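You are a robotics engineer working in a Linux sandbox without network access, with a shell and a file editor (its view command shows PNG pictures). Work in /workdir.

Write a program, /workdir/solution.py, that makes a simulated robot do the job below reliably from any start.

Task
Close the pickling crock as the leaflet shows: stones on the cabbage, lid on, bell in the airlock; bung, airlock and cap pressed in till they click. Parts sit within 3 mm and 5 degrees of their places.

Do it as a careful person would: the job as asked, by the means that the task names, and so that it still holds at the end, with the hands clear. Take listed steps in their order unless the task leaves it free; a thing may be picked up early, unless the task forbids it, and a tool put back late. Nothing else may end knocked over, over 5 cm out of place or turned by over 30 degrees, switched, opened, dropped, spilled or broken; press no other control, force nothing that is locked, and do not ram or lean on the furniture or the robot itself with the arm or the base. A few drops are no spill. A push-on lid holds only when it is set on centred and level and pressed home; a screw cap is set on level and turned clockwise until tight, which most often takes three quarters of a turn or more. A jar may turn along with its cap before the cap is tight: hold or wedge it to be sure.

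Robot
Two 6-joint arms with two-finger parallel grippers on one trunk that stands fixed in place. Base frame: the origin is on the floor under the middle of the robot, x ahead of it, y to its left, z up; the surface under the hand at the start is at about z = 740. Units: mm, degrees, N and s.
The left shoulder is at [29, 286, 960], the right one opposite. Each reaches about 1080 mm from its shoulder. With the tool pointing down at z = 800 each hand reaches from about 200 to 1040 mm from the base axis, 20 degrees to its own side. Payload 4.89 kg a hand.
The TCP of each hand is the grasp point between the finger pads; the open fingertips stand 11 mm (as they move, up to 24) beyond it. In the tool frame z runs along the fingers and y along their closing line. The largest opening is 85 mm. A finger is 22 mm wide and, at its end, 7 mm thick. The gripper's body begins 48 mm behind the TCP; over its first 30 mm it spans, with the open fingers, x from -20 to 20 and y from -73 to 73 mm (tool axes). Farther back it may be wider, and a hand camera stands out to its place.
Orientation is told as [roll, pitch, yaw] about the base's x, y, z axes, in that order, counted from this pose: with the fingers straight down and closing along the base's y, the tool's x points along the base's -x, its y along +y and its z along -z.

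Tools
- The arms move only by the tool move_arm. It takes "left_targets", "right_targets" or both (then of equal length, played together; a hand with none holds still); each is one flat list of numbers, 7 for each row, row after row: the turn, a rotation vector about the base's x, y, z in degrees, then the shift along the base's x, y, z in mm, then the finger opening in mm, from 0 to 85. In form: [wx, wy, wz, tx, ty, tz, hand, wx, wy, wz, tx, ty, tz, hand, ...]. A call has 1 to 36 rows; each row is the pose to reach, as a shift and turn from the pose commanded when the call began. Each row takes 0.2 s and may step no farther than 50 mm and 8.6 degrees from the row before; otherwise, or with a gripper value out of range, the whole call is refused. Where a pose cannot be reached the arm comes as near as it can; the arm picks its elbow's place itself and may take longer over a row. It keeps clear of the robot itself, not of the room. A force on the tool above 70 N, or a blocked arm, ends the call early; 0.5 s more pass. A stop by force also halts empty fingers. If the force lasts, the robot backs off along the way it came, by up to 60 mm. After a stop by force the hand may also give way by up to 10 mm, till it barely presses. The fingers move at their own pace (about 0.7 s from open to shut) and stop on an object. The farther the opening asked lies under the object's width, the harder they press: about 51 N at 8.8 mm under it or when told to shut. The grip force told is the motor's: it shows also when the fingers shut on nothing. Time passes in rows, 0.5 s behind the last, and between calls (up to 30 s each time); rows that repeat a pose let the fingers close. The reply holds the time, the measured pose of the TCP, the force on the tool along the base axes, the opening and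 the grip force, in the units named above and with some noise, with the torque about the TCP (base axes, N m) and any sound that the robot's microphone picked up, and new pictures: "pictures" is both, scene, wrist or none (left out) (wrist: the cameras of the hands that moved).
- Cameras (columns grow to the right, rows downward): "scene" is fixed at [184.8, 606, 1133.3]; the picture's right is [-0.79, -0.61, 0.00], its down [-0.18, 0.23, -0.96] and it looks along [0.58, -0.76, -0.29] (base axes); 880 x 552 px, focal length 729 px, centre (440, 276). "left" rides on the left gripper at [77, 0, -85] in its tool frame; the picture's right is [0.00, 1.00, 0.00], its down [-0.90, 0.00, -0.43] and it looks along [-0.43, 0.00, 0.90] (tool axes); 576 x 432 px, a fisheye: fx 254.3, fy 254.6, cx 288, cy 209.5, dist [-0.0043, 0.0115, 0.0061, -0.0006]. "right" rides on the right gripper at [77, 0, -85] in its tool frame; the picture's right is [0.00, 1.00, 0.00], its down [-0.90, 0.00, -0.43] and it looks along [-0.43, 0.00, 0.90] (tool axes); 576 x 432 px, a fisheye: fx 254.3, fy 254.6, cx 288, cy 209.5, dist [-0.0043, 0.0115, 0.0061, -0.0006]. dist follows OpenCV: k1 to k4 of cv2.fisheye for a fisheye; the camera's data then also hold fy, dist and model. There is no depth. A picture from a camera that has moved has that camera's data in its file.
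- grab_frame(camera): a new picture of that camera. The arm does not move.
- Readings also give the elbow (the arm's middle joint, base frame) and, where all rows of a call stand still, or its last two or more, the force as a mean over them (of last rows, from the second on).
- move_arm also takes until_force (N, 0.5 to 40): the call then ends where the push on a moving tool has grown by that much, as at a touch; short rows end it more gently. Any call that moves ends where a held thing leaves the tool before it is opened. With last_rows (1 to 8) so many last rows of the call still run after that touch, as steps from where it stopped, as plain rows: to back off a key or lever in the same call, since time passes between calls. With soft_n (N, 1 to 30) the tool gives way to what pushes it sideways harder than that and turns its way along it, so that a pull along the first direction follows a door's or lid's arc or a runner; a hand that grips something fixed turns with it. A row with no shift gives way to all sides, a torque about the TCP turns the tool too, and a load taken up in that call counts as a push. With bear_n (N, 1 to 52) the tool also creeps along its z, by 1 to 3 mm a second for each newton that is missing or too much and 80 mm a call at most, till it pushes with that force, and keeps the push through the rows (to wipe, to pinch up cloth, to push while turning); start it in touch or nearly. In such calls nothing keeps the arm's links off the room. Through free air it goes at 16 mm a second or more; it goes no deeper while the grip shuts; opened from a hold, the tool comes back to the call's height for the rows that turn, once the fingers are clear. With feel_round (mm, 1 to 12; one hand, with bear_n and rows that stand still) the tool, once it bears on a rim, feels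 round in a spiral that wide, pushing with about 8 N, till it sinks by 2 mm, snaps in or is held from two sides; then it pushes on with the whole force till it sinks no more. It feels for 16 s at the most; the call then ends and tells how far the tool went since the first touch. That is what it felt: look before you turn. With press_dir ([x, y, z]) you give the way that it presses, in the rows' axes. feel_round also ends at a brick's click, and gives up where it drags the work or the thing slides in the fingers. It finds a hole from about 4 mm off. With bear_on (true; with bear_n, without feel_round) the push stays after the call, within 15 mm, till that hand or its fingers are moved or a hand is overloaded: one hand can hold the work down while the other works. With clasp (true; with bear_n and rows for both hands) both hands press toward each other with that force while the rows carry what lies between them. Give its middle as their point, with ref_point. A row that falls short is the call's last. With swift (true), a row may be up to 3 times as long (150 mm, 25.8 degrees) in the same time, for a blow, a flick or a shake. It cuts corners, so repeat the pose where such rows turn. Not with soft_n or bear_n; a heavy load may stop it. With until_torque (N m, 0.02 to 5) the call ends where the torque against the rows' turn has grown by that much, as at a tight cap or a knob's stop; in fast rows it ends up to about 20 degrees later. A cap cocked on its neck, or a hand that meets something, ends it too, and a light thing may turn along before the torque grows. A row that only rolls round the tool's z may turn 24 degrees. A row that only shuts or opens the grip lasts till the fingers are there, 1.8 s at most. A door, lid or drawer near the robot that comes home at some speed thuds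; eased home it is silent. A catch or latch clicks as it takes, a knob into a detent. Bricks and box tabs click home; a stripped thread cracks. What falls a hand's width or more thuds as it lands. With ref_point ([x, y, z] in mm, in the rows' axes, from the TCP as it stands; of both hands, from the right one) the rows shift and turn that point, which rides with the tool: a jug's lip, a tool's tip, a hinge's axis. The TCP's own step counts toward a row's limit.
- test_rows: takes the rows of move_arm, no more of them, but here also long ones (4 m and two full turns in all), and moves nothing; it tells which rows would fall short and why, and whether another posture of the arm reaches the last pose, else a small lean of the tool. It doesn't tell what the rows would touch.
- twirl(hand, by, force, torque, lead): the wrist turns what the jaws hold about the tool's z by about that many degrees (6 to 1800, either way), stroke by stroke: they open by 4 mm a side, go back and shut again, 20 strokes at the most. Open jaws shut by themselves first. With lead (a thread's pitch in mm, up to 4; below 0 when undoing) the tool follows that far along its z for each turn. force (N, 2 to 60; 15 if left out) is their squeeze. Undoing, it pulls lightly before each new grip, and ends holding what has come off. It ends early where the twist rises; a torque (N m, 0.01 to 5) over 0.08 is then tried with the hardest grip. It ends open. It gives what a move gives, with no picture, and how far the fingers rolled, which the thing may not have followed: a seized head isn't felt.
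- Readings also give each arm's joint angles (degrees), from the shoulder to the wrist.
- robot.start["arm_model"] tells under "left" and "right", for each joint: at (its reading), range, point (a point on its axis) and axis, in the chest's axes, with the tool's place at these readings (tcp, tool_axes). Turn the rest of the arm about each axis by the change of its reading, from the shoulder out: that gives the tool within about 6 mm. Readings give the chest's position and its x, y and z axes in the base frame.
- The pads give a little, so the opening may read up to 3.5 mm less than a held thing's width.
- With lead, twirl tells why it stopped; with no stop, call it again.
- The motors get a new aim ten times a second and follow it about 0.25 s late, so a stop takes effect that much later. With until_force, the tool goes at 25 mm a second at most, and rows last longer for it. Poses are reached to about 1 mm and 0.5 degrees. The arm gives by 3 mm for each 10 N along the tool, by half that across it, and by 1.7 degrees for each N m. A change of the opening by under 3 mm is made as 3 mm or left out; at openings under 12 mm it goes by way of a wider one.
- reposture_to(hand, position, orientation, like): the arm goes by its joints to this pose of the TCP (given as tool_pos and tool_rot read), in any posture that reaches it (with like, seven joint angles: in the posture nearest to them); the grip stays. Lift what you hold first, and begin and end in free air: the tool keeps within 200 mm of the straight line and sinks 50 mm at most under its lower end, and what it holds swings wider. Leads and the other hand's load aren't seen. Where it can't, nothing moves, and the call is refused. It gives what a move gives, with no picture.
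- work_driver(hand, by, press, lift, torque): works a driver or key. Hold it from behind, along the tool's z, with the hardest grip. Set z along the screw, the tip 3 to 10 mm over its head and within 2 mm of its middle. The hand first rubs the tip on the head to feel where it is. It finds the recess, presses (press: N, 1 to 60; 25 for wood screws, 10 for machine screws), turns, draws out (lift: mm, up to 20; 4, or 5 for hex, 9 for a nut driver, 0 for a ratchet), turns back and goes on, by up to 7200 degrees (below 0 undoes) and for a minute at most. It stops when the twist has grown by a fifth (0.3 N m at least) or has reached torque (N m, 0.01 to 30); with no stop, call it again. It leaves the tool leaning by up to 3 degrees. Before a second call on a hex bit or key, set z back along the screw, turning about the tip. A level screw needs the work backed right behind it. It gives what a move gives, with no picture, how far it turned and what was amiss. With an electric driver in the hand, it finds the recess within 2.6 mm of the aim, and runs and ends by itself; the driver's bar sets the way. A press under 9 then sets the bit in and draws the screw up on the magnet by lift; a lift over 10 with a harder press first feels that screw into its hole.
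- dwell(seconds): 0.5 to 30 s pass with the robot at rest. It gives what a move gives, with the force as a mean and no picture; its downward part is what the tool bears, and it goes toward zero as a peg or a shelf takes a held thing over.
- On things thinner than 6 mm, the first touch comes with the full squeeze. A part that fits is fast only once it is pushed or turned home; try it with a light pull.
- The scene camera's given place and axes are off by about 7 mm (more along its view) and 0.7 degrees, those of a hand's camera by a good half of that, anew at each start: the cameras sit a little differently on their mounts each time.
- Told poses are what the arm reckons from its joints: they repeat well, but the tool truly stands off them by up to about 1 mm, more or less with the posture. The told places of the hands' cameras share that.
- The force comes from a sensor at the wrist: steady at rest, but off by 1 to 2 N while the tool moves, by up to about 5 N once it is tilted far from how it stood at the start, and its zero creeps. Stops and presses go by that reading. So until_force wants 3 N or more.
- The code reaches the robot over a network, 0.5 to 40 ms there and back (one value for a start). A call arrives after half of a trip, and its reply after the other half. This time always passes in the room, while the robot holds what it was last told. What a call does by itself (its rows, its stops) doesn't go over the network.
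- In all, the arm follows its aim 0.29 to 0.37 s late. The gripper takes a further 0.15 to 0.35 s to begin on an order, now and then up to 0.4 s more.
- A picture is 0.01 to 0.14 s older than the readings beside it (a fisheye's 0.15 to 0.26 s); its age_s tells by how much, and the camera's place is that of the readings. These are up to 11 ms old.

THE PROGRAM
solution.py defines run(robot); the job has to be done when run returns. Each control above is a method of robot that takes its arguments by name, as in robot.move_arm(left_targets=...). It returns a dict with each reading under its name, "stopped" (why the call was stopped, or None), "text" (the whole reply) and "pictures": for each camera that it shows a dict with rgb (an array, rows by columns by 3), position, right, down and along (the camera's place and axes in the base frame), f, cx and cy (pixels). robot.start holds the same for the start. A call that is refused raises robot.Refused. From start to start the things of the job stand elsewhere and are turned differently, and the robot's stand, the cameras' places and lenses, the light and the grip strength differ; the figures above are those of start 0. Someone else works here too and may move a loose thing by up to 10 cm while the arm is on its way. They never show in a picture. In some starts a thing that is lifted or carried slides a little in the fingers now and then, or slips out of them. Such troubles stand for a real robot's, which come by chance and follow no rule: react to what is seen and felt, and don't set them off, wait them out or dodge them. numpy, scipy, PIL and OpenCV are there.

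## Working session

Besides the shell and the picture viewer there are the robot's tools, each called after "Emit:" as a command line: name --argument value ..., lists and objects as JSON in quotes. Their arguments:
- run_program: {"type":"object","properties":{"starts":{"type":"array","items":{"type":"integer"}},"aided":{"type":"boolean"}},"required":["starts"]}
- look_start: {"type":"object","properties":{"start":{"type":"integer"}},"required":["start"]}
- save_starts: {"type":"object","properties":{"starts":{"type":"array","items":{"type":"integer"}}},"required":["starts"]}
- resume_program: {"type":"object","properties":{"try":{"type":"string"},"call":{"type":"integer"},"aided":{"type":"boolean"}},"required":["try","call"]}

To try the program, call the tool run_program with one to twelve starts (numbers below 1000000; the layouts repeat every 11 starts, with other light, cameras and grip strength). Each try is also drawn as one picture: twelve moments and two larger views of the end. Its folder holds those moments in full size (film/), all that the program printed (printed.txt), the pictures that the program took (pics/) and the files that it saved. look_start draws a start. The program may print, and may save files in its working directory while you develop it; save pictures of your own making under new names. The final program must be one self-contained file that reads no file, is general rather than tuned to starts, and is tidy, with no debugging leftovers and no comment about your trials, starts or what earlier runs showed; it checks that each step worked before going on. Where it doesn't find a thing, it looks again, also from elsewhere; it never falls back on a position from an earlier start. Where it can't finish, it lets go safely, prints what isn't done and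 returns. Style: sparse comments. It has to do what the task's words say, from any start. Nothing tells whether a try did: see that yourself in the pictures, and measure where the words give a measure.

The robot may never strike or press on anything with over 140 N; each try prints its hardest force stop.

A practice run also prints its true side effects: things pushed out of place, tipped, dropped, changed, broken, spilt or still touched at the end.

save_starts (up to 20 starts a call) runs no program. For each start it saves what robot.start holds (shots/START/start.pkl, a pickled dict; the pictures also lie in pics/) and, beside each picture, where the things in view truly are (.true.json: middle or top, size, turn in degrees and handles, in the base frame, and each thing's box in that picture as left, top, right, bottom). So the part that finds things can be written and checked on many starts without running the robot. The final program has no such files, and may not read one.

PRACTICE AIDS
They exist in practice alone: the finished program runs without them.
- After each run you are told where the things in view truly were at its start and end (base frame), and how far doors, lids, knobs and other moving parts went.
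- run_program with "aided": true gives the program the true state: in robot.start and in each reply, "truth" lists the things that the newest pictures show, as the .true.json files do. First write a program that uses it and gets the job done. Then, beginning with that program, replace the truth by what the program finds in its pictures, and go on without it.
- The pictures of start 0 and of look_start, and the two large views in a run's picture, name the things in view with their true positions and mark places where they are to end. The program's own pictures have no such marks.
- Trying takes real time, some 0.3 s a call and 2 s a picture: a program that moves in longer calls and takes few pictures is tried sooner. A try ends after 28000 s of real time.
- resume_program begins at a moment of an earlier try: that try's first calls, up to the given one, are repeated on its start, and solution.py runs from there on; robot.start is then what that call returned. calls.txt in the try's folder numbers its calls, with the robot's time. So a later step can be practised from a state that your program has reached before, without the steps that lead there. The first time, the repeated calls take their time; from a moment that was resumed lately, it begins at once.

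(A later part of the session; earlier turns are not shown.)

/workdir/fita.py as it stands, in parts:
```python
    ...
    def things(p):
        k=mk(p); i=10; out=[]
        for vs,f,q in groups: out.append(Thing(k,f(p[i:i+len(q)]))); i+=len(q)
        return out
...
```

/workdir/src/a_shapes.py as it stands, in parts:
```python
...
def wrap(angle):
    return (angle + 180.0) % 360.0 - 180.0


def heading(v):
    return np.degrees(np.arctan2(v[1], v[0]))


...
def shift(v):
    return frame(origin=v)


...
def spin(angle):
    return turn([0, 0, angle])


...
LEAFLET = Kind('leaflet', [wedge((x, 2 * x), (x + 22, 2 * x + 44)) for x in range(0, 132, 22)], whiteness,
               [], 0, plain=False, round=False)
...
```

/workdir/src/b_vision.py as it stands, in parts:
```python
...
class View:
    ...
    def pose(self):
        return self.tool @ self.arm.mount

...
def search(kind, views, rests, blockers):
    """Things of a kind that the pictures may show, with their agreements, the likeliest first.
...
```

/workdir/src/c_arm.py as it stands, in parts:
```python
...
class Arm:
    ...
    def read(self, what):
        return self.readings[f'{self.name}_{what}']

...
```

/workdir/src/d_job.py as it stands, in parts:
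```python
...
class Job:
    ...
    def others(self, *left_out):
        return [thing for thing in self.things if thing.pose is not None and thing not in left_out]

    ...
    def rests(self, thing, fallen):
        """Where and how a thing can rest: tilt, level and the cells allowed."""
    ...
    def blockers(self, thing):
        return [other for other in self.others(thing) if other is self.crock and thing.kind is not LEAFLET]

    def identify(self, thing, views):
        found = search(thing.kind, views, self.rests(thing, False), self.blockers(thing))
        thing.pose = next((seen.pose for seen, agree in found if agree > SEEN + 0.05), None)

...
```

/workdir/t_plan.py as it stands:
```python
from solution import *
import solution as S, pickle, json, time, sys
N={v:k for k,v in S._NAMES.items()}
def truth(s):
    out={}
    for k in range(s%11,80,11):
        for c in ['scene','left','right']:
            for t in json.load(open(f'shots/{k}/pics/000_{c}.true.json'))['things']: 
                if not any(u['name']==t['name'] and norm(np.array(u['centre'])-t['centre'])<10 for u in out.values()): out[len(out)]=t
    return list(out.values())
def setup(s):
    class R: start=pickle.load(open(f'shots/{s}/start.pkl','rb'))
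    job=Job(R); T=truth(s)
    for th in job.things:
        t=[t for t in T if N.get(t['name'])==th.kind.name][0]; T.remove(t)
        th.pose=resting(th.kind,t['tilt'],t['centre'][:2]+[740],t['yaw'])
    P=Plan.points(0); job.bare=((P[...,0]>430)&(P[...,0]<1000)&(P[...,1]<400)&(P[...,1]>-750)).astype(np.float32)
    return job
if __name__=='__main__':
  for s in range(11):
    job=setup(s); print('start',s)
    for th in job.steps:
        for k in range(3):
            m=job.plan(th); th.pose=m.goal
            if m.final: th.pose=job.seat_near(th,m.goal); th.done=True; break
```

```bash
            self.move_built(self.locate(base, [(0, base.kind.seat, self.table)]))
        raise GiveUp('the crock was not found')

    def seen_in_seat(self, thing, view):
        """Whether a thing shows at or near its seat; it keeps the pose in which it was seen."""
        kind = thing.kind
        seat = Thing(BELL_TOP if kind is BELL else kind, self.seat_near(thing, thing.pose))
        spread = np.array([3, 3, 0, 0, 0, 5 * (not kind.round)])
        seen, agree = fit(seat, [view], spread, 8, blockers=[self.crock] * (kind is STONE))
        if agree > SEEN + 0.1:
            thing.pose, thing.askew = seen.pose, False
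        return agree > SEEN + 0.1

    def sits_well(self, thing):
        seat = self.seat_near(thing, thing.pose)
        off = norm(thing.middle - apply(seat, thing.kind.middle))
        return off < thing.kind.play and norm(turn_between(seat, thing.pose)) < 3.5

    # ------------------------------------------------------------ planning

    def seats(self, thing):
        """The poses that a thing may have in the closed crock."""
        place = shift(np.r_[self.base().pose[:2, 3], TABLE + thing.kind.seat])
        for other in self.stones:
            if thing.kind is STONE and other is not thing and other.done:
                return [place @ spin(heading(other.pose[:3, 0]) + 180)]
        return [place @ spin(yaw) for yaw in range(0, 360, 15)]

    def seat_near(self, thing, pose):
        """The seat that is turned most like a pose."""
        seats = self.seats(thing)
        if len(seats) == 1:
            return seats[0]
        return frame((turn(swing(pose[:3, 2], UP)) @ pose)[:3, :3], seats[0][:3, 3])

    def spots(self, thing, heights):
        """Bare places on the table that both arms reach, the handiest first."""
        room = (self.bare > 0.6) & (heights.maps[0] <= TABLE) & (self.table > 0)
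        room = cv2.morphologyEx(room.astype(np.uint8), cv2.MORPH_CLOSE, Plan.disc(5))
        room = cv2.distanceTransform(room, cv2.DIST_L2, 3)[2::4, 2::4] * Plan.CELL - thing.kind.radius
        places = Plan.points(TABLE, 4)
        far = np.max([norm((places - arm.base)[..., :2], axis=-1) for arm in self.arms], 0)
        worth = np.minimum(room, 110) - 0.6 * np.maximum(far - 700, 0) - 0.05 * norm(places - thing.middle, axis=-1)
        worth[(room < 25) | (far > 880)] = -np.inf
        spots = []
        while len(spots) < 3 and np.isfinite(worth.max()):
            spots.append(places[np.unravel_index(worth.argmax(), worth.shape)])
            worth[norm(places - spots[-1], axis=-1) < 90] = -np.inf
        return spots

    def plan(self, thing):
        """The next move: straight into the crock, or else to lie handier on the table."""
        kind = thing.kind
        fitted = [other for other in self.built() if kind in (STONE, BELL) or other.kind in (AIRLOCK, BELL)]
        around, over = Heights(self.others(thing)), Heights(self.others(thing, *fitted))
        seats = [(raised(seat, 18 * (kind is BELL)), 0) for seat in self.seats(thing)]
        rise = kind.entry - (seats[0][0][2, 3] - TABLE) + 22

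        def into_crock(start):
            if not (kind is BELL and start.rest or kind is LID and start.top > self.crock.top):
                return cheapest(pickups(start, 0, self.arms, around), seats, over, rise)

        moves = [into_crock(thing)]
        if moves[0] and moves[0].cost < 6:
            return moves[0]
        spots = self.spots(thing, around)
        for tilt in (tilt for tilt in kind.rests if tilt <= thing.rest):
            stops = []
            for spot in spots:
                onward = None
                for yaw in range(0, 360, 30):
                    stop = Thing(kind, resting(kind, tilt, spot, yaw))
                    if yaw == 0 or not kind.round or tilt % 180:
                        onward = into_crock(stop)
                    if onward or tilt < thing.rest - 30:
                        stops.append((stop.pose, onward.cost + 3 if onward else 30))
            moves.append(cheapest(pickups(thing, tilt, self.arms, around), stops, around, 50))
        if not any(moves):
            raise GiveUp(f'there is no way to take the {kind.name} as it lies')
        return min(filter(None, moves), key=lambda move: move.cost)

    # ------------------------------------------------------------ handling

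    def pick(self, thing, move):
        def grasp():
            return thing.pose @ inv(move.hold)

        arm, name = move.arm, thing.kind.name
        arm.grip = move.opening
        self.go(arm, hover(thing, grasp(), move.opening))
        if not self.refresh(thing, arm.look(), 14):
            raise Retry(f'the {name} is not where it was')
        above = hover(thing, grasp(), move.opening)
        if norm((above - arm.tool)[:2, 3]) > 2.5 or norm(turn_between(arm.tool, above)) > 2:
            arm.straight(above)
        thing.balked.append(grasp())
        if arm.straight(grasp(), 4.5, until_force=6):
            raise Retry(f'the fingers met something on the way to the {name}')
        if not self.refresh(thing, arm.look()):
            raise Retry(f'the {name} is not between the fingers')
        if norm((grasp() - arm.tool)[:3, 3]) > 1.2 or norm(turn_between(arm.tool, grasp())) > 1.5:
            arm.straight(grasp(), 3, until_force=6)
        arm.set_grip(0)
        if arm.opening < 6:
            raise Retry(f'the fingers missed the {name}')
        hold = inv(arm.tool) @ thing.pose
        hold[1, 3] = move.hold[1, 3]
        hold[:3, :3] = (turn(turn_between(move.hold, hold) * [0, 1, 0]) @ move.hold)[:3, :3]
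        arm.load, arm.hold = thing, hold
        thing.askew, thing.balked = False, []

    def check_hold(self, arm, view):
        """Measures how the load sits in the fingers."""
        thing, axes = arm.load, arm.tool[:3, :3]
        if arm.opening < 6:
            raise Retry(f'the {thing.kind.name} has slipped out')
        pads = apply(arm.tool, [0, 0, fingertip(arm.opening) - 6])
        steady, agree = fit(thing, [view], [1, 0.5, 0.25, 0.15, 0.25, 0.15], 5, axes, pads)
        starts = [thing]
        if agree < 0.6:
            starts += [Thing(thing.kind, raised(turn(axes[:, 1] * pitch, pads) @ thing.pose, -drop))
                       for drop in (0, 6, 12) for pitch in (-30, -15, 0, 15, 30)]
        slid, slid_agree = max((fit(start, [view], [5, 0.5, 5, 0.3, 4, 0.3], 16, axes, pads) for start in starts),
                               key=lambda each: each[1])
        if max(agree, slid_agree) < SEEN:
            raise Retry(f'the {thing.kind.name} does not show between the fingers')
        thing.pose = slid.pose if slid_agree > agree + 0.1 else steady.pose
        arm.hold = inv(arm.tool) @ thing.pose

    def let_go(self, arm, play=14):
        arm.set_grip((arm.load.kind.width if arm.opening < 6 else arm.opening) + play)
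        arm.load = None

    def set_down(self, thing, move):
        arm = move.arm
        self.go(arm, raised(move.goal, 25) @ inv(arm.hold))
        self.check_hold(arm, arm.look())
        arm.straight(raised(move.goal, 9) @ inv(arm.hold), 8)
        arm.lower(16, 3.5, slow=11)
        self.let_go(arm)
        thing.pose = move.goal
        arm.straight(hover(thing, arm.tool, arm.opening))
        if not self.refresh(thing, arm.look(), 14):
            raise Retry(f'the {thing.kind.name} did not stay where it was put')

    def fit_in(self, thing, move):
        """Brings the load over its seat, lowers it in and lets go."""
        def above():
            return raised(self.seat_near(thing, move.goal), kind.entry - kind.seat + 7) @ inv(arm.hold)

        arm, kind = move.arm, thing.kind
        self.go(arm, above())
        for aside in ((0, 0), (1.3, 0), (-1.3, 0), (0, 1.3), (0, -1.3), (2.6, 0), (-2.6, 0)):
            for _ in range(3):
                view = arm.look()
                self.check_hold(arm, view)
                if kind is not LID and not self.refresh_base(view):
                    raise Retry('the crock is not where it was')
                goal = shift(apply(spin(tool_angles(arm.tool)[2]), [*aside, 0])) @ above()
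                if norm((goal @ arm.hold - thing.pose)[:2, 3]) < 1.5 and norm(turn_between(arm.tool, goal)) < 1:
                    break
                arm.straight(goal, 8)
            if self.lower_in(arm, thing, (goal @ arm.hold - thing.pose)[:2, 3]):
                return
            arm.straight(above(), 8)
        raise Retry(f'the {kind.name} does not go in')

    def lower_in(self, arm, thing, aside):
        """Lowers the load onto its seat; False where it stands on the rim."""
        kind = thing.kind
        if kind is BELL:
            depth = apply(arm.tool, hand_points(arm.opening))[:, 2].min() - TABLE - kind.entry - 2
            if arm.lower(depth, 3, aside, slow=3) and thing.pose[2, 3] > TABLE + kind.seat + 26:
                return False
            self.let_go(arm, 6)
            return True
        depth = thing.pose[2, 3] - TABLE - kind.seat + 4
        arm.lower(depth, 4, aside, slow=min(depth, 10))
        if arm.opening < 6:
            raise Retry(f'the {kind.name} slipped out')
        if thing.pose[2, 3] - TABLE - kind.seat > 4.5:
            return False
        if kind.clicks:
            thing.clicked = arm.press(32)
        self.let_go(arm)
        return True

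    def push_home(self, thing):
        """Presses a part in from above with the fingertips."""
        opening = {BUNG: 13, AIRLOCK: 27, CAP: 24}[thing.kind]
        top = np.r_[self.base().pose[:2, 3], TABLE + thing.kind.seat + thing.kind.height + 12]
        options = []
        for arm in self.arms:
            for lean in (0, 12, 24, 36):
                tool = aimed(top, [PAD_HALF * (lean > 0), 0, fingertip(opening)], arm.bearing(top), lean)
                if arm.posture(raised(tool, 20)):
                    options.append((arm.posture(tool)[0] + lean / 12, arm, tool))
        if not options:
            raise GiveUp(f'the {thing.kind.name} is out of reach')
        _, arm, tool = min(options, key=lambda option: option[0])
        arm.grip = opening
        self.go(arm, tool)
        if not arm.lower(17, 4, slow=12):
            raise Retry(f'the {thing.kind.name} is not on its seat')
        thing.clicked = arm.press(52)
        arm.straight(raised(arm.tool, 25))
        if not thing.clicked:
            raise Retry(f'the {thing.kind.name} did not click')

    def inspect(self, thing, arm):
        """Lifts the open hand off a thing and looks whether it sits in its place."""
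        kind = thing.kind
        top = apply(self.seat_near(thing, thing.pose), [0, 0, max(kind.height, kind.entry - kind.seat)])
        arm.straight(raised(arm.tool, max(top[2] + 14 - apply(arm.tool, hand_points(arm.opening))[:, 2].min(), 0)))
        arm.grip = 85.0
        _, pitch, yaw = tool_angles(arm.tool)
        for aside, distance in ((35 * (kind is BELL), 75), (50, 110)):
            arm.straight(arm.in_reach(aimed(top, [aside, 0, distance], yaw, -pitch)), 35)
            view = arm.look()
            if kind is not LID:
                self.refresh_base(view)
            if self.seen_in_seat(thing, view) and self.sits_well(thing) or thing.clicked:
                return True
        return False

    def check_stones(self, arm):
        """Looks that both stones still lie in their places, before the lid hides them."""
        view = self.view_crock(arm)
        seen = [self.seen_in_seat(stone, view) for stone in self.stones]
        for stone, shows in zip(self.stones, seen):
            stone.done = shows and self.sits_well(stone)
        if not all(stone.done for stone in self.stones):
            raise Retry('a stone has shifted')

    def put_back(self, arm):
        """Sets the load down, on a bare part of the table if it can, and lets go."""
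        thing = arm.load
        if arm.opening > 6:
            heights = Heights(self.others(thing))
            stops = [(resting(thing.kind, tilt, spot, yaw), 1 + tilt / 30) for spot in self.spots(thing, heights)
                     for tilt in thing.kind.rests for yaw in range(0, 360, 30)]
            move = cheapest([Move(0, arm, arm.hold, arm.opening + 14)], stops, heights, 50)
            if move:
                self.go(arm, raised(move.goal, 25) @ inv(arm.hold))
            arm.lower(thing.foot - TABLE + 8, 3.5)
        self.let_go(arm)

    def free_hands(self):
        for arm in self.arms:
            if arm.load:
                self.put_back(arm)
            if arm.grip == 0:
                arm.set_grip(50)
            if arm.tool[2, 3] < TABLE + 220:
                arm.straight(arm.in_reach(raised(arm.tool, 60)))

    def recover(self, thing):
        """Frees the hands after a step went wrong, and finds the crock and the thing again."""
        self.free_hands()
        if thing is not self.lid:
            view = self.view_crock(self.nearest_arm(self.crock.middle))
            for other in self.stones:
                if thing.kind is STONE and other.done and self.seen_in_seat(other, view):
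                    other.done = self.sits_well(other)
            if thing.kind is not STONE and self.seen_in_seat(thing, view):
                return
        self.relocate(thing)

    def place(self, thing):
        """Brings a thing into its seat, by way of the table if need be."""
        for _ in range(5):
            move = self.plan(thing)
            if thing is self.lid and move.final:
                self.check_stones(move.arm)
                move = self.plan(thing)
            self.pick(thing, move)
            if move.final:
                self.fit_in(thing, move)
                if not self.inspect(thing, move.arm):
                    raise Retry(f'the {thing.kind.name} is not in its place')
                return
            self.set_down(thing, move)
        raise Retry(f'the {thing.kind.name} could not be brought to hand')

    def install(self, thing):
        if thing.kind in (STONE, LID) or not self.sits_well(thing):
            self.place(thing)
        if thing.kind.clicks and not thing.clicked:
            self.push_home(thing)
        thing.done = True

    def work(self):
        self.survey()
        upset, troubles = None, 0
        while not all(thing.done for thing in self.steps):
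            try:
                if upset:
                    self.recover(upset)
                upset = next(thing for thing in self.steps if not thing.done)
                self.install(upset)
                upset = None
            except Retry as trouble:
                troubles += 1
                if troubles > 20:
                    raise
                print(f'Trying again: {trouble}.')

    def withdraw(self):
        for _ in range(3):
            try:
                self.free_hands()
                for arm in self.arms:
                    self.go(arm, arm.home)
                return
            except Retry as trouble:
                print(f'While withdrawing: {trouble}.')


def run(robot):
    job = Job(robot)
    for stage in (job.work, job.withdraw):
        try:
            stage()
        except (GiveUp, Retry, robot.Refused) as reason:
            print(f'Stopped: {reason}.')
    left = [thing.kind.name for thing in job.steps if not thing.done]
    print('Not done: ' + ', '.join(left) + '.' if left else 'The crock is closed.')
EOF
python3 - <<'EOF'
def sub(path, old, new):
    s=open(path).read(); assert old in s,(path,old); open(path,'w').write(s.replace(old,new,1))
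import os; os.chdir('/workdir')
sub('src/a_shapes.py','from dataclasses import dataclass','from dataclasses import dataclass, field')
sub('src/a_shapes.py','''    clicked: bool = False
    done''','''    balked: list = field(default_factory=list)      # tool poses from which taking it has failed
    clicked: bool = False
    done''')
sub('src/c_arm.py','''    def look(self):''','''    def press(self, most):
        """Pushes down in steps, giving way sideways, till a click or a force; then eases off."""
        self.heard = ''
        self.nudge([0, 0, 0])
        rest, start = self.force, self.tool[2, 3]
        for _ in range(15):
            stopped = self.nudge(np.r_[np.clip(0.15 * (self.force - rest)[:2], -0.6, 0.6), -3.0])
            clicked = 'snap' in self.heard or 'click' in self.heard
            if clicked or stopped or (self.force - rest)[2] > most or start - self.tool[2, 3] > 6:
                break
        for _ in range(4):
            if (self.force - rest)[2] > 3:
                self.nudge([0, 0, 0.5 * (self.force - rest)[2]])
        return clicked

    def look(self):''')
Z='src/z_dev.py'
sub(Z,"_trace(Job, 'press', lambda r, arm, most:","_trace(Arm, 'press', lambda r, arm, most:")
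sub(Z,"""_trace(Job, 'identify', lambda r, s, t, v, fallen=False: '%s %s q%.2f' % (r, _err(t), agreement(t, best_views(t, v, 2), [s.crock] * (t is not s.crock and s.crock.pose is not None)) if r else 0))""",
"""_trace(Job, 'identify', lambda r, s, t, v: '%s q%.2f' % (_err(t), agreement(t, best_views(t, v, 2), s.blockers(t)) if t.pose is not None else 0))
_trace(Job, 'examine', lambda r, s, t, place, *a: 'at %s: %s q%.2f %s' % (place[:2].round(), _err(r[0]), r[1], 'ASKEW' * r[0].askew) if r[0] else 'nothing')""")
sub(Z,"'holder': 'airlock holder'}","'holder': 'airlock holder', 'leaflet': 'leaflet'}")
sub('rv.py',"(CROCK,HOLDER,","(LEAFLET,CROCK,HOLDER,")
sub('rv.py',"if vs: c=table_colour(vs); a.balance","if vs: c=table_colour(vs); a.grey=c.mean(); a.balance")
sub('rv.py',"if t['name'] not in N: continue","if t['name'] not in N or t['name']=='leaflet': continue")
EOF
./build.sh; cat t_survey.py cases.py; python3 - <<'EOF'
import pickle
st,log=pickle.load(open('/workdir/runs/013_start11/rec.pkl','rb'))
print({t['name']:t for n,k,r in log[:14] for t in r.get('truth') or []}.keys()); print([t for t in st['truth'] if 'leaf' in t['name']])
EOF
```

```text
from rv import *
import time
def survey(d,cal):
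    V,log,st=load(d)
    class R: start=pickle.load(open('shots/0/start.pkl','rb'))
    job=Job(R); views=[V[k] for k in sorted(V)[:6]]
    if not cal:
        for v in views: v.arm.mount=CAMERA_MOUNT; v.arm.calibrated=False
    job.map_table(views)
    truth=[t for v in views for t in v.truth]
    if not truth:
        from t_plan import truth as tr
        truth=tr(int(d.split('start')[1]))
    out=[]
    for th in job.things[:9 if cal else 5]:
        f=search(th.kind,views,job.rests(th,False),job.others(th))
        if f:
            th.pose=f.pose; T=[t for t in truth if N.get(t['name'])==th.kind.name]
            e=min(norm((th.middle-t['centre'])[:2]) for t in T) if T else -1
            out.append('%s %.1f q%.2f'%(th.kind.name,e,agreement(th,best_views(th,views,2),[job.crock]*(th is not job.crock and job.crock.pose is not None))))
        else: out.append(th.kind.name.upper()+' MISS')
    print(d,cal,' | '.join(out))
if __name__=='__main__':
  for d in sorted(sum([glob.glob('runs/'+p) for p in sys.argv[1:]],[])):
    for cal in (0,1): survey(d,cal)
"""replays a run with its own solution.py and keeps the inputs of the vision steps"""
import sys, os, pickle, importlib.util, glob, io, contextlib, cv2, numpy as np
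def pics(d,e): return sorted([f for f in glob.glob(d+'/pics/*.'+e) if '/000_' not in f and 'true' not in f],key=lambda f:int(f.split('/')[-1].split('_')[0]))
class Done(BaseException): pass
class Replay:
    class Refused(Exception): pass
    def __init__(s,d):
        s.start,s.log=pickle.load(open(d+'/rec.pkl','rb')); s.n=0; s.files=iter(pics(d,'png'))
    def __getattr__(s,name):
        def call(**kw):
            if s.n>=len(s.log): raise Done()
            nm,k,rep=s.log[s.n]; s.n+=1
            if nm!=name: print('diverged at',s.n,file=sys.stderr); raise Done()
            rep=dict(rep)
            if rep.get('pictures'): rep['pictures']={c:dict(p,rgb=cv2.imread(next(s.files))[...,::-1].copy()) for c,p in rep['pictures'].items()}
            return rep
        return call
def cases(d):
    if os.path.exists(d+'/cases.pkl'): return pickle.load(open(d+'/cases.pkl','rb'))
    spec=importlib.util.spec_from_file_location('old',d+'/solution.py'); M=importlib.util.module_from_spec(spec); sys.modules['old']=M; spec.loader.exec_module(M)
    R=Replay(d); out=[]
    def wrap(name,get):
        f=getattr(M.Job,name)
        def g(self,*a,**k):
            c=dict(what=name,things=[(t.kind.name,None if t.pose is None else t.pose.copy(),t.done) for t in self.things],**get(self,*a,**k))
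            r=f(self,*a,**k); c['n']=R.n; out.append(c); return r
        setattr(M.Job,name,g)
    def load(s,arm): return s.things.index(arm.load) if arm.load else None
    wrap('check_hold',lambda s,arm,*a,**k:dict(i=load(s,arm),load=load(s,arm)))
    wrap('refresh',lambda s,t,v,*a,**k:dict(kind=t.kind.name,pose=t.pose.copy(),i=s.things.index(t) if t in s.things else None,load=load(s,v.arm)))
    wrap('inspect',lambda s,t,arm,*a,**k:dict(i=s.things.index(t),load=None))
    try:
        with contextlib.redirect_stdout(io.StringIO()): M.run(R)
    except Done: pass
    pickle.dump(out,open(d+'/cases.pkl','wb')); return out
if __name__=='__main__':
    for d in sys.argv[1:]: print(d,len(cases(d)))
dict_keys(['pickling crock', 'pickling stone', 'oak lid', 'float bell', 'bored bung', 'airlock', 'airlock cap', 'airlock holder', 'leaflet'])
[]
```

```bash
cd /workdir && python3 - <<'EOF'
s=open('t_survey.py').read()
s=s.replace('''job.things[:9 if cal else 5]:
        f=search(th.kind,views,job.rests(th,False),job.others(th))
        if f:
            th.pose=f.pose; T=''','''job.things[:10 if cal else 6]:
        job.identify(th,views)
        if th.pose is not None:
            T=''').replace("[job.crock]*(th is not job.crock and job.crock.pose is not None))))","job.blockers(th)))+(' %s %.0f'%((th.middle-T[0]['centre']).round(),wrap(heading(th.pose[:3,0])-T[0]['yaw']-90)) if th.kind is LEAFLET and T else ''))")
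open('t_survey.py','w').write(s)
s=open('t_plan.py').read()
s=s.replace("    for th in job.things:\n","    for th in job.things:\n        if th.kind is LEAFLET:\n            for t in T:\n                if t['name']=='leaflet': th.pose=spin(t['yaw']+90)@shift([-96.5,0,0]); th.pose=shift(t['centre'][:2]+[740])@th.pose\n            continue\n")
open('t_plan.py','w').write(s)
EOF
time python3 t_survey.py '013*' 2>&1 | cut -c1-230
```

```text
  0   0.0 identify leaflet [1038.6, -182.5, 872.0] t0.0 q0.29 
  0   0.0 identify crock [821.3, -175.6, 797.0] t0.0 q0.80 
  0   0.0 identify lid [797.0, -406.7, 759.0] t0.0 q0.85 
  0   0.0 identify stone [812.8, 66.0, 756.7] t0.0 q0.69 
  0   0.0 identify stone [582.1, -153.4, 756.7] t0.0 q0.73 
  0   0.0 identify holder [791.0, 201.1, 753.8] t0.0 q0.64 
runs/013_start11 0 leaflet 32.1 q0.29 [-31.  -6.  -1.] -0 | crock 4.0 q0.80 | lid 2.6 q0.85 | stone 2.1 q0.69 | stone 4.4 q0.73 | holder 1.5 q0.64
  0   0.0 identify none q0.00 
  0   0.0 identify crock [823.5, -168.5, 797.0] t0.0 q0.81 
  0   0.0 identify lid [799.2, -404.2, 759.0] t0.0 q0.92 
  0   0.0 identify stone [813.9, 63.7, 756.8] t0.0 q0.88 
  0   0.0 identify stone [586.2, -148.4, 756.8] t0.0 q0.61 
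  0   0.0 identify holder [790.8, 200.5, 753.9] t0.0 q0.98 
  0   0.0 identify bung [730.2, -609.6, 752.5] t0.0 q0.87 
  0   0.0 identify airlock [691.6, 270.8, 758.1] t90.0 q0.68 
  0   0.0 identify bell [834.1, -557.6, 766.0] t0.0 q1.00 
  0   0.0 identify cap [584.9, -424.6, 746.0] t0.0 q0.92 
runs/013_start11 1 LEAFLET MISS | crock 3.5 q0.81 | lid 0.8 q0.92 | stone 3.2 q0.88 | stone 2.0 q0.61 | holder 0.9 q0.98 | bung 0.4 q0.87 | airlock 2.4 q0.68 | bell 1.2 q1.00 | cap 1.4 q0.92
  0   0.0 identify leaflet [1048.6, -129.9, 872.0] t0.0 q0.52 
  0   0.0 identify crock [544.9, -79.6, 797.0] t0.0 q0.56 
  0   0.0 identify lid [804.5, -283.1, 759.0] t0.0 q0.91 
  0   0.0 identify stone [856.6, -21.4, 756.7] t0.0 q0.82 
  0   0.0 identify stone [643.7, 191.1, 756.7] t0.0 q0.80 
  0   0.0 identify holder [786.4, 304.1, 753.9] t0.0 q0.77 
runs/013_start12 0 leaflet -1.0 q0.52 | crock 3.4 q0.56 | lid 1.9 q0.91 | stone 7.9 q0.82 | stone 5.7 q0.80 | holder 5.5 q0.77
  0   0.0 identify leaflet [1049.6, -129.5, 872.0] t0.0 q0.62 
  0   0.0 identify crock [544.8, -83.1, 797.0] t0.0 q0.75 
  0   0.0 identify lid [804.9, -284.9, 759.0] t0.0 q0.90 
  0   0.0 identify stone [863.8, -25.4, 756.7] t0.0 q0.92 
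  0   0.0 identify stone [648.7, 188.7, 756.8] t0.0 q0.82 
  0   0.0 identify holder [790.7, 300.9, 753.9] t0.0 q0.99 
  0   0.0 identify bung [666.7, -320.3, 752.5] t0.0 q0.83 
  0   0.0 identify airlock [879.4, 316.3, 758.1] t90.0 q0.79 
  0   0.0 identify bell [892.8, -118.4, 765.9] t0.0 q1.00 
  0   0.0 identify cap [952.4, -450.0, 746.0] t0.0 q0.97 
runs/013_start12 1 leaflet -1.0 q0.62 | crock 0.2 q0.75 | lid 0.9 q0.90 | stone 1.0 q0.92 | stone 0.4 q0.82 | holder 1.1 q0.99 | bung 0.4 q0.83 | airlock 1.9 q0.79 | bell 0.9 q1.00 | cap 1.0 q0.97
  0   0.0 identify leaflet [1041.4, -52.5, 872.0] t0.0 q0.50 
  0   0.0 identify crock [821.2, -128.9, 797.0] t0.0 q0.78 
  0   0.0 identify lid [771.1, -398.0, 759.0] t0.0 q0.88 
  0   0.0 identify stone [766.5, 195.2, 756.7] t0.0 q0.78 
  0   0.0 identify stone [936.3, 270.0, 756.8] t0.0 q0.99 
  0   0.0 identify holder [789.2, 302.1, 753.9] t0.0 q1.00 
runs/013_start13 0 leaflet -1.0 q0.50 | crock 3.8 q0.78 | lid 5.1 q0.88 | stone 0.6 q0.78 | stone 2.1 q0.99 | holder 2.2 q1.00
  0   0.0 identify none q0.00 
  0   0.0 identify crock [817.8, -129.2, 797.0] t0.0 q0.83 
  0   0.0 identify lid [767.3, -401.9, 759.0] t0.0 q0.91 
  0   0.0 identify stone [937.3, 267.3, 756.8] t0.0 q0.99 
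  0   0.0 identify stone [766.0, 194.7, 756.8] t0.0 q0.85 
  0   0.0 identify holder [789.5, 299.9, 753.9] t0.0 q1.00 
  0   0.0 identify bung [558.0, -330.3, 752.5] t0.0 q0.92 
  0   0.0 identify airlock [755.7, 62.8, 758.1] t90.0 q0.72 
  0   0.0 identify bell [502.2, -273.3, 766.0] t0.0 q0.82 
  0   0.0 identify cap [673.4, -241.6, 746.0] t0.0 q0.93 
runs/013_start13 1 LEAFLET MISS | crock 1.8 q0.83 | lid 0.7 q0.91 | stone 0.8 q0.99 | stone 0.3 q0.85 | holder 0.5 q1.00 | bung 0.3 q0.92 | airlock 1.7 q0.72 | bell 0.7 q0.82 | cap 0.7 q0.93
  0   0.0 identify leaflet [1109.4, -92.4, 872.0] t0.0 q0.39 
  0   0.0 identify crock [883.3, -138.2, 797.0] t0.0 q0.58 
  0   0.0 identify lid [877.8, -376.3, 759.0] t0.0 q0.90 
  0   0.0 identify stone [824.9, 52.4, 756.8] t0.0 q0.89 
  0   0.0 identify stone [591.0, -23.2, 756.7] t0.0 q0.53 
  0   0.0 identify holder [849.6, 252.8, 753.9] t0.0 q0.97 
runs/013_start14 0 leaflet -1.0 q0.39 | crock 5.6 q0.58 | lid 4.8 q0.90 | stone 10.0 q0.89 | stone 9.2 q0.53 | holder 10.0 q0.97
  0   0.0 identify leaflet [1105.3, -93.8, 872.0] t0.0 q0.56 
  0   0.0 identify crock [879.2, -142.9, 797.0] t0.0 q0.57 
  0   0.0 identify lid [876.0, -376.6, 759.0] t0.0 q0.85 
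  0   0.0 identify stone [816.5, 48.6, 756.8] t0.0 q0.89 
  0   0.0 identify stone [582.9, -26.5, 756.8] t0.0 q0.85 
  0   0.0 identify holder [840.7, 248.9, 753.9] t0.0 q0.99 
  0   0.0 identify bung [717.6, -321.4, 752.5] t0.0 q0.76 
  0   0.0 identify airlock [857.9, 173.3, 758.1] t90.0 q0.70 
  0   0.0 identify bell [689.7, -234.6, 766.0] t0.0 q0.94 
  0   0.0 identify cap [980.9, -565.7, 746.0] t0.0 q0.94 
runs/013_start14 1 leaflet -1.0 q0.56 | crock 3.1 q0.57 | lid 3.1 q0.85 | stone 2.8 q0.89 | stone 1.8 q0.85 | holder 1.3 q0.99 | bung 0.9 q0.76 | airlock 2.9 q0.70 | bell 0.9 q0.94 | cap 3.9 q0.94
  0   0.0 identify none q0.00 
  0   0.0 identify crock [836.5, -227.7, 797.0] t0.0 q0.46 
  0   0.0 identify lid [668.4, -564.6, 759.0] t0.0 q0.61 
  0   0.0 identify stone [663.2, -38.2, 756.8] t0.0 q0.51 
  0   0.0 identify stone [901.6, -24.5, 756.8] t0.0 q0.68 
  0   0.0 identify holder [837.3, 148.5, 753.9] t0.0 q0.99 
runs/013_start15 0 LEAFLET MISS | crock 0.5 q0.46 | lid 2.7 q0.61 | stone 4.2 q0.51 | stone 3.5 q0.68 | holder 3.1 q0.99
  0   0.0 identify none q0.00 
  0   0.0 identify crock [836.1, -226.4, 797.0] t0.0 q0.86 
  0   0.0 identify lid [669.1, -561.5, 759.0] t0.0 q0.95 
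  0   0.0 identify stone [664.5, -34.5, 756.8] t0.0 q0.93 
  0   0.0 identify stone [903.6, -20.1, 756.8] t0.0 q0.71 
  0   0.0 identify holder [840.1, 150.0, 753.8] t0.0 q0.99 
  0   0.0 identify bung [644.5, -296.3, 752.5] t0.0 q0.81 
  0   0.0 identify airlock [707.5, 106.6, 758.1] t90.0 q0.69 
  0   0.0 identify bell [673.8, -391.6, 766.0] t0.0 q1.00 
  0   0.0 identify cap [953.3, -423.9, 746.0] t0.0 q0.97 
runs/013_start15 1 LEAFLET MISS | crock 1.8 q0.86 | lid 0.5 q0.95 | stone 1.5 q0.93 | stone 2.0 q0.71 | holder 0.1 q0.99 | bung 1.7 q0.81 | airlock 0.8 q0.69 | bell 1.3 q1.00 | cap 1.3 q0.97
  0   0.0 identify none q0.00 
  0   0.0 identify none q0.00 
  0   0.0 identify lid [792.6, -404.6, 759.0] t0.0 q0.47 
  0   0.0 identify stone [837.3, 35.9, 756.8] t0.0 q0.73 
  0   0.0 identify stone [700.6, 116.0, 756.7] t0.0 q0.72 
  0   0.0 identify holder [792.4, 198.5, 753.9] t0.0 q0.93 
runs/013_start16 0 LEAFLET MISS | CROCK MISS | lid 3.9 q0.47 | stone 8.1 q0.73 | stone 6.1 q0.72 | holder 2.8 q0.93
  0   0.0 identify leaflet [1022.3, -233.3, 872.0] t0.0 q0.59 
  0   0.0 identify crock [795.3, -171.6, 797.0] t0.0 q0.82 
  0   0.0 identify lid [789.9, -406.2, 759.0] t0.0 q0.92 
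  0   0.0 identify stone [833.8, 40.6, 756.8] t0.0 q0.93 
  0   0.0 identify stone [696.5, 119.4, 756.7] t0.0 q0.89 
  0   0.0 identify holder [790.6, 199.4, 753.9] t0.0 q0.99 
  0   0.0 identify bung [602.1, -501.8, 752.5] t0.0 q0.96 
  0   0.0 identify airlock [540.4, -135.6, 758.1] t90.0 q0.90 
  0   0.0 identify bell [624.5, -128.2, 766.0] t0.0 q0.78 
  0   0.0 identify cap [892.9, -592.2, 746.0] t0.0 q0.97 
runs/013_start16 1 leaflet 25.8 q0.59 [-26.   3.  -1.] -0 | crock 1.4 q0.82 | lid 1.0 q0.92 | stone 2.2 q0.93 | stone 0.8 q0.89 | holder 0.8 q0.99 | bung 0.2 q0.96 | airlock 0.8 q0.90 | bell 1.5 q0.78 | cap 1.5 q0.97
  0   0.0 identify leaflet [1040.1, -180.3, 872.0] t0.0 q0.60 
  0   0.0 identify crock [828.1, -85.7, 797.0] t0.0 q0.70 
  0   0.0 identify lid [783.1, -324.1, 759.0] t0.0 q0.90 
  0   0.0 identify stone [845.9, 104.2, 756.8] t0.0 q0.92 
  0   0.0 identify stone [591.0, 28.2, 756.7] t0.0 q0.52 
  0   0.0 identify holder [790.9, 243.9, 753.9] t0.0 q0.92 
runs/013_start17 0 leaflet 26.9 q0.60 [-27.  -0.  -1.] -0 | crock 1.1 q0.70 | lid 2.1 q0.90 | stone 7.9 q0.92 | stone 8.1 q0.52 | holder 6.2 q0.92
  0   0.0 identify leaflet [1039.9, -177.6, 872.0] t0.0 q0.56 
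  0   0.0 identify crock [827.3, -83.9, 797.0] t0.0 q0.84 
  0   0.0 identify lid [783.2, -322.9, 759.0] t0.0 q0.91 
  0   0.0 identify stone [845.4, 111.8, 756.8] t0.0 q0.82 
  0   0.0 identify stone [590.7, 35.8, 756.8] t0.0 q0.79 
  0   0.0 identify holder [790.3, 250.4, 753.8] t0.0 q0.99 
  0   0.0 identify bung [695.0, -115.4, 752.5] t0.0 q0.84 
  0   0.0 identify airlock [900.8, 241.1, 758.1] t90.0 q0.70 
  0   0.0 identify bell [694.4, -172.5, 766.0] t0.0 q1.00 
  0   0.0 identify cap [662.6, -524.5, 746.0] t0.0 q0.95 
runs/013_start17 1 leaflet 27.2 q0.56 [-27.   2.  -1.] -0 | crock 2.1 q0.84 | lid 0.9 q0.91 | stone 0.5 q0.82 | stone 1.7 q0.79 | holder 0.5 q0.99 | bung 0.4 q0.84 | airlock 1.8 q0.70 | bell 0.8 q1.00 | cap 0.8 q0.95
  0   0.0 identify leaflet [1114.3, -27.4, 872.0] t0.0 q0.39 
  0   0.0 identify crock [844.0, -96.0, 797.0] t0.0 q0.54 
  0   0.0 identify lid [840.8, -295.6, 759.0] t0.0 q0.73 
  0   0.0 identify stone [708.8, 118.4, 756.8] t0.0 q0.82 
  0   0.0 identify stone [907.8, 90.7, 756.8] t0.0 q0.72 
  0   0.0 identify holder [794.5, 286.5, 753.9] t0.0 q0.79 
runs/013_start18 0 leaflet -1.0 q0.39 | crock 4.2 q0.54 | lid 4.5 q0.73 | stone 5.5 q0.82 | stone 10.4 q0.72 | holder 6.7 q0.79
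  0   0.0 identify leaflet [1105.0, -26.7, 872.0] t0.0 q0.59 
  0   0.0 identify crock [840.8, -95.7, 797.0] t0.0 q0.64 
  0   0.0 identify lid [837.6, -297.7, 759.0] t0.0 q0.78 
  0   0.0 identify stone [704.4, 119.6, 756.7] t0.0 q0.86 
  0   0.0 identify stone [900.0, 92.5, 756.8] t0.0 q0.89 
  0   0.0 identify holder [788.9, 285.1, 753.9] t0.0 q0.97 
  0   0.0 identify bung [639.2, -17.5, 752.5] t0.0 q0.79 
  0   0.0 identify airlock [807.4, 398.7, 758.1] t90.0 q0.64 
  0   0.0 identify bell [707.7, -431.7, 766.0] t0.0 q1.00 
  0   0.0 identify cap [779.0, -559.3, 746.0] t0.0 q0.84 
runs/013_start18 1 leaflet -1.0 q0.59 | crock 1.5 q0.64 | lid 0.7 q0.78 | stone 1.4 q0.86 | stone 2.5 q0.89 | holder 0.9 q0.97 | bung 0.5 q0.79 | airlock 2.4 q0.64 | bell 0.9 q1.00 | cap 1.7 q0.84
  0   0.0 identify none q0.00 
  0   0.0 identify crock [861.4, -312.4, 797.0] t0.0 q0.94 
  0   0.0 identify lid [556.6, -291.9, 759.0] t0.0 q0.85 
  0   0.0 identify stone [872.4, -54.0, 756.7] t0.0 q0.58 
  0   0.0 identify stone [657.9, 124.6, 756.7] t0.0 q0.55 
  0   0.0 identify holder [782.1, 302.7, 753.9] t0.0 q0.97 
runs/013_start19 0 LEAFLET MISS | crock 5.5 q0.94 | lid 5.9 q0.85 | stone 5.9 q0.58 | stone 6.6 q0.55 | holder 8.4 q0.97
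  0   0.0 identify none q0.00 
  0   0.0 identify crock [855.3, -310.0, 797.0] t0.0 q0.95 
  0   0.0 identify lid [549.9, -289.3, 759.0] t0.0 q0.90 
  0   0.0 identify stone [663.2, 121.7, 756.8] t0.0 q0.83 
  0   0.0 identify stone [868.4, -51.6, 756.8] t0.0 q0.84 
  0   0.0 identify holder [790.5, 299.0, 753.8] t0.0 q0.96 
  0   0.0 identify bung [587.7, -132.1, 752.5] t0.0 q0.81 
  0   0.0 identify airlock [646.8, 285.4, 758.1] t90.0 q0.60 
  0   0.0 identify bell [778.6, 64.8, 766.0] t0.0 q0.99 
  0   0.0 identify cap [880.0, -465.9, 746.0] t0.0 q0.91 
runs/013_start19 1 LEAFLET MISS | crock 1.2 q0.95 | lid 1.3 q0.90 | stone 0.9 q0.83 | stone 1.6 q0.84 | holder 1.1 q0.96 | bung 1.6 q0.81 | airlock 0.9 q0.60 | bell 1.3 q0.99 | cap 1.0 q0.91
  0   0.0 identify leaflet [1037.7, -238.6, 872.0] t0.0 q0.67 
  0   0.0 identify crock [791.6, -235.4, 797.0] t0.0 q0.87 
  0   0.0 identify lid [780.8, -436.3, 759.0] t0.0 q0.91 
  0   0.0 identify stone [585.0, -145.3, 756.7] t0.0 q0.44 
  0   0.0 identify stone [955.4, 111.6, 756.7] t0.0 q0.72 
  0   0.0 identify holder [781.5, 145.9, 753.9] t0.0 q0.90 
runs/013_start20 0 leaflet 29.1 q0.67 [-28.  -7.  -1.] -1 | crock 0.6 q0.87 | lid 2.2 q0.91 | stone 1.1 q0.44 | stone 10.2 q0.72 | holder 9.5 q0.90
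  0   0.0 identify none q0.00 
  0   0.0 identify crock [792.4, -235.3, 797.0] t0.0 q0.91 
  0   0.0 identify lid [782.9, -436.4, 759.0] t0.0 q0.94 
  0   0.0 identify stone [585.9, -145.3, 756.8] t0.0 q0.82 
  0   0.0 identify stone [965.3, 114.4, 756.7] t0.0 q0.78 
  0   0.0 identify holder [790.1, 150.0, 753.8] t0.0 q1.00 
  0   0.0 identify bung [638.6, -246.0, 752.5] t0.0 q0.90 
  0   0.0 identify airlock [775.2, 20.4, 758.1] t90.0 q0.66 
  0   0.0 identify bell [890.7, -594.1, 766.0] t0.0 q1.00 
  0   0.0 identify cap [760.5, -721.4, 746.0] t0.0 q0.97 
runs/013_start20 1 LEAFLET MISS | crock 0.5 q0.91 | lid 0.4 q0.94 | stone 0.3 q0.82 | stone 0.7 q0.78 | holder 0.1 q1.00 | bung 0.4 q0.90 | airlock 1.4 q0.66 | bell 1.1 q1.00 | cap 1.5 q0.97
  0   0.0 identify leaflet [1098.2, -50.9, 872.0] t0.0 q0.34 
  0   0.0 identify crock [823.6, -123.0, 797.0] t0.0 q0.41 
  0   0.0 identify lid [899.3, -363.4, 759.0] t0.0 q0.66 
  0   0.0 identify stone [618.0, 80.0, 756.7] t0.0 q0.79 
  0   0.0 identify stone [754.6, 88.6, 756.7] t0.0 q0.56 
  0   0.0 identify holder [841.2, 296.2, 753.9] t0.0 q0.86 
runs/013_start21 0 leaflet -1.0 q0.34 | crock 6.2 q0.41 | lid 4.5 q0.66 | stone 7.1 q0.79 | stone 7.2 q0.56 | holder 4.0 q0.86
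  0   0.0 identify leaflet [1101.1, -44.3, 872.0] t0.0 q0.63 
  0   0.0 identify crock [822.8, -126.5, 797.0] t0.0 q0.82 
  0   0.0 identify lid [895.4, -362.9, 759.0] t0.0 q0.84 
  0   0.0 identify stone [756.8, 92.8, 756.7] t0.0 q0.81 
  0   0.0 identify stone [617.7, 85.3, 756.7] t0.0 q0.75 
  0   0.0 identify holder [840.1, 301.1, 753.9] t0.0 q0.99 
  0   0.0 identify bung [640.4, -101.3, 752.5] t0.0 q0.88 
  0   0.0 identify airlock [886.7, 50.1, 758.1] t90.0 q0.73 
  0   0.0 identify bell [903.5, -527.9, 766.0] t0.0 q1.00 
  0   0.0 identify cap [636.9, -395.1, 746.0] t0.0 q0.95 
runs/013_start21 1 leaflet -1.0 q0.63 | crock 2.6 q0.82 | lid 1.0 q0.84 | stone 2.6 q0.81 | stone 1.9 q0.75 | holder 1.1 q0.99 | bung 0.6 q0.88 | airlock 2.0 q0.73 | bell 1.0 q1.00 | cap 0.1 q0.95
  0   0.0 identify none q0.00 
  0   0.0 identify none q0.00 
  0   0.0 identify lid [794.3, -406.7, 759.0] t0.0 q0.50 
  0   0.0 identify stone [582.7, -149.2, 756.8] t0.0 q0.58 
  0   0.0 identify stone [813.0, 56.1, 756.8] t0.0 q0.91 
  0   0.0 identify holder [791.3, 192.2, 753.9] t0.0 q0.90 
runs/013_start22 0 LEAFLET MISS | CROCK MISS | lid 5.0 q0.50 | stone 2.4 q0.58 | stone 8.1 q0.91 | holder 7.9 q0.90
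  0   0.0 identify leaflet [1043.4, -177.0, 872.0] t0.0 q0.57 
  0   0.0 identify crock [824.1, -169.0, 797.0] t0.0 q0.81 
  0   0.0 identify lid [798.9, -404.8, 759.0] t0.0 q0.91 
  0   0.0 identify stone [813.0, 64.0, 756.8] t0.0 q0.92 
  0   0.0 identify stone [585.7, -149.4, 756.8] t0.0 q0.81 
  0   0.0 identify holder [790.5, 200.3, 753.8] t0.0 q1.00 
  0   0.0 identify bung [729.6, -610.0, 752.5] t0.0 q0.80 
  0   0.0 identify airlock [693.2, 270.7, 758.1] t90.0 q0.64 
  0   0.0 identify bell [833.7, -558.2, 766.0] t0.0 q1.00 
  0   0.0 identify cap [584.5, -425.6, 746.0] t0.0 q0.94 
runs/013_start22 1 leaflet 25.6 q0.57 [-26.  -1.  -1.] -0 | crock 3.2 q0.81 | lid 0.2 q0.91 | stone 2.0 q0.92 | stone 1.0 q0.81 | holder 0.6 q1.00 | bung 0.6 q0.80 | airlock 1.8 q0.64 | bell 0.7 q1.00 | cap 0.6 q0.94
real	2m14.210s
user	2m15.205s
sys	0m2.654s
```

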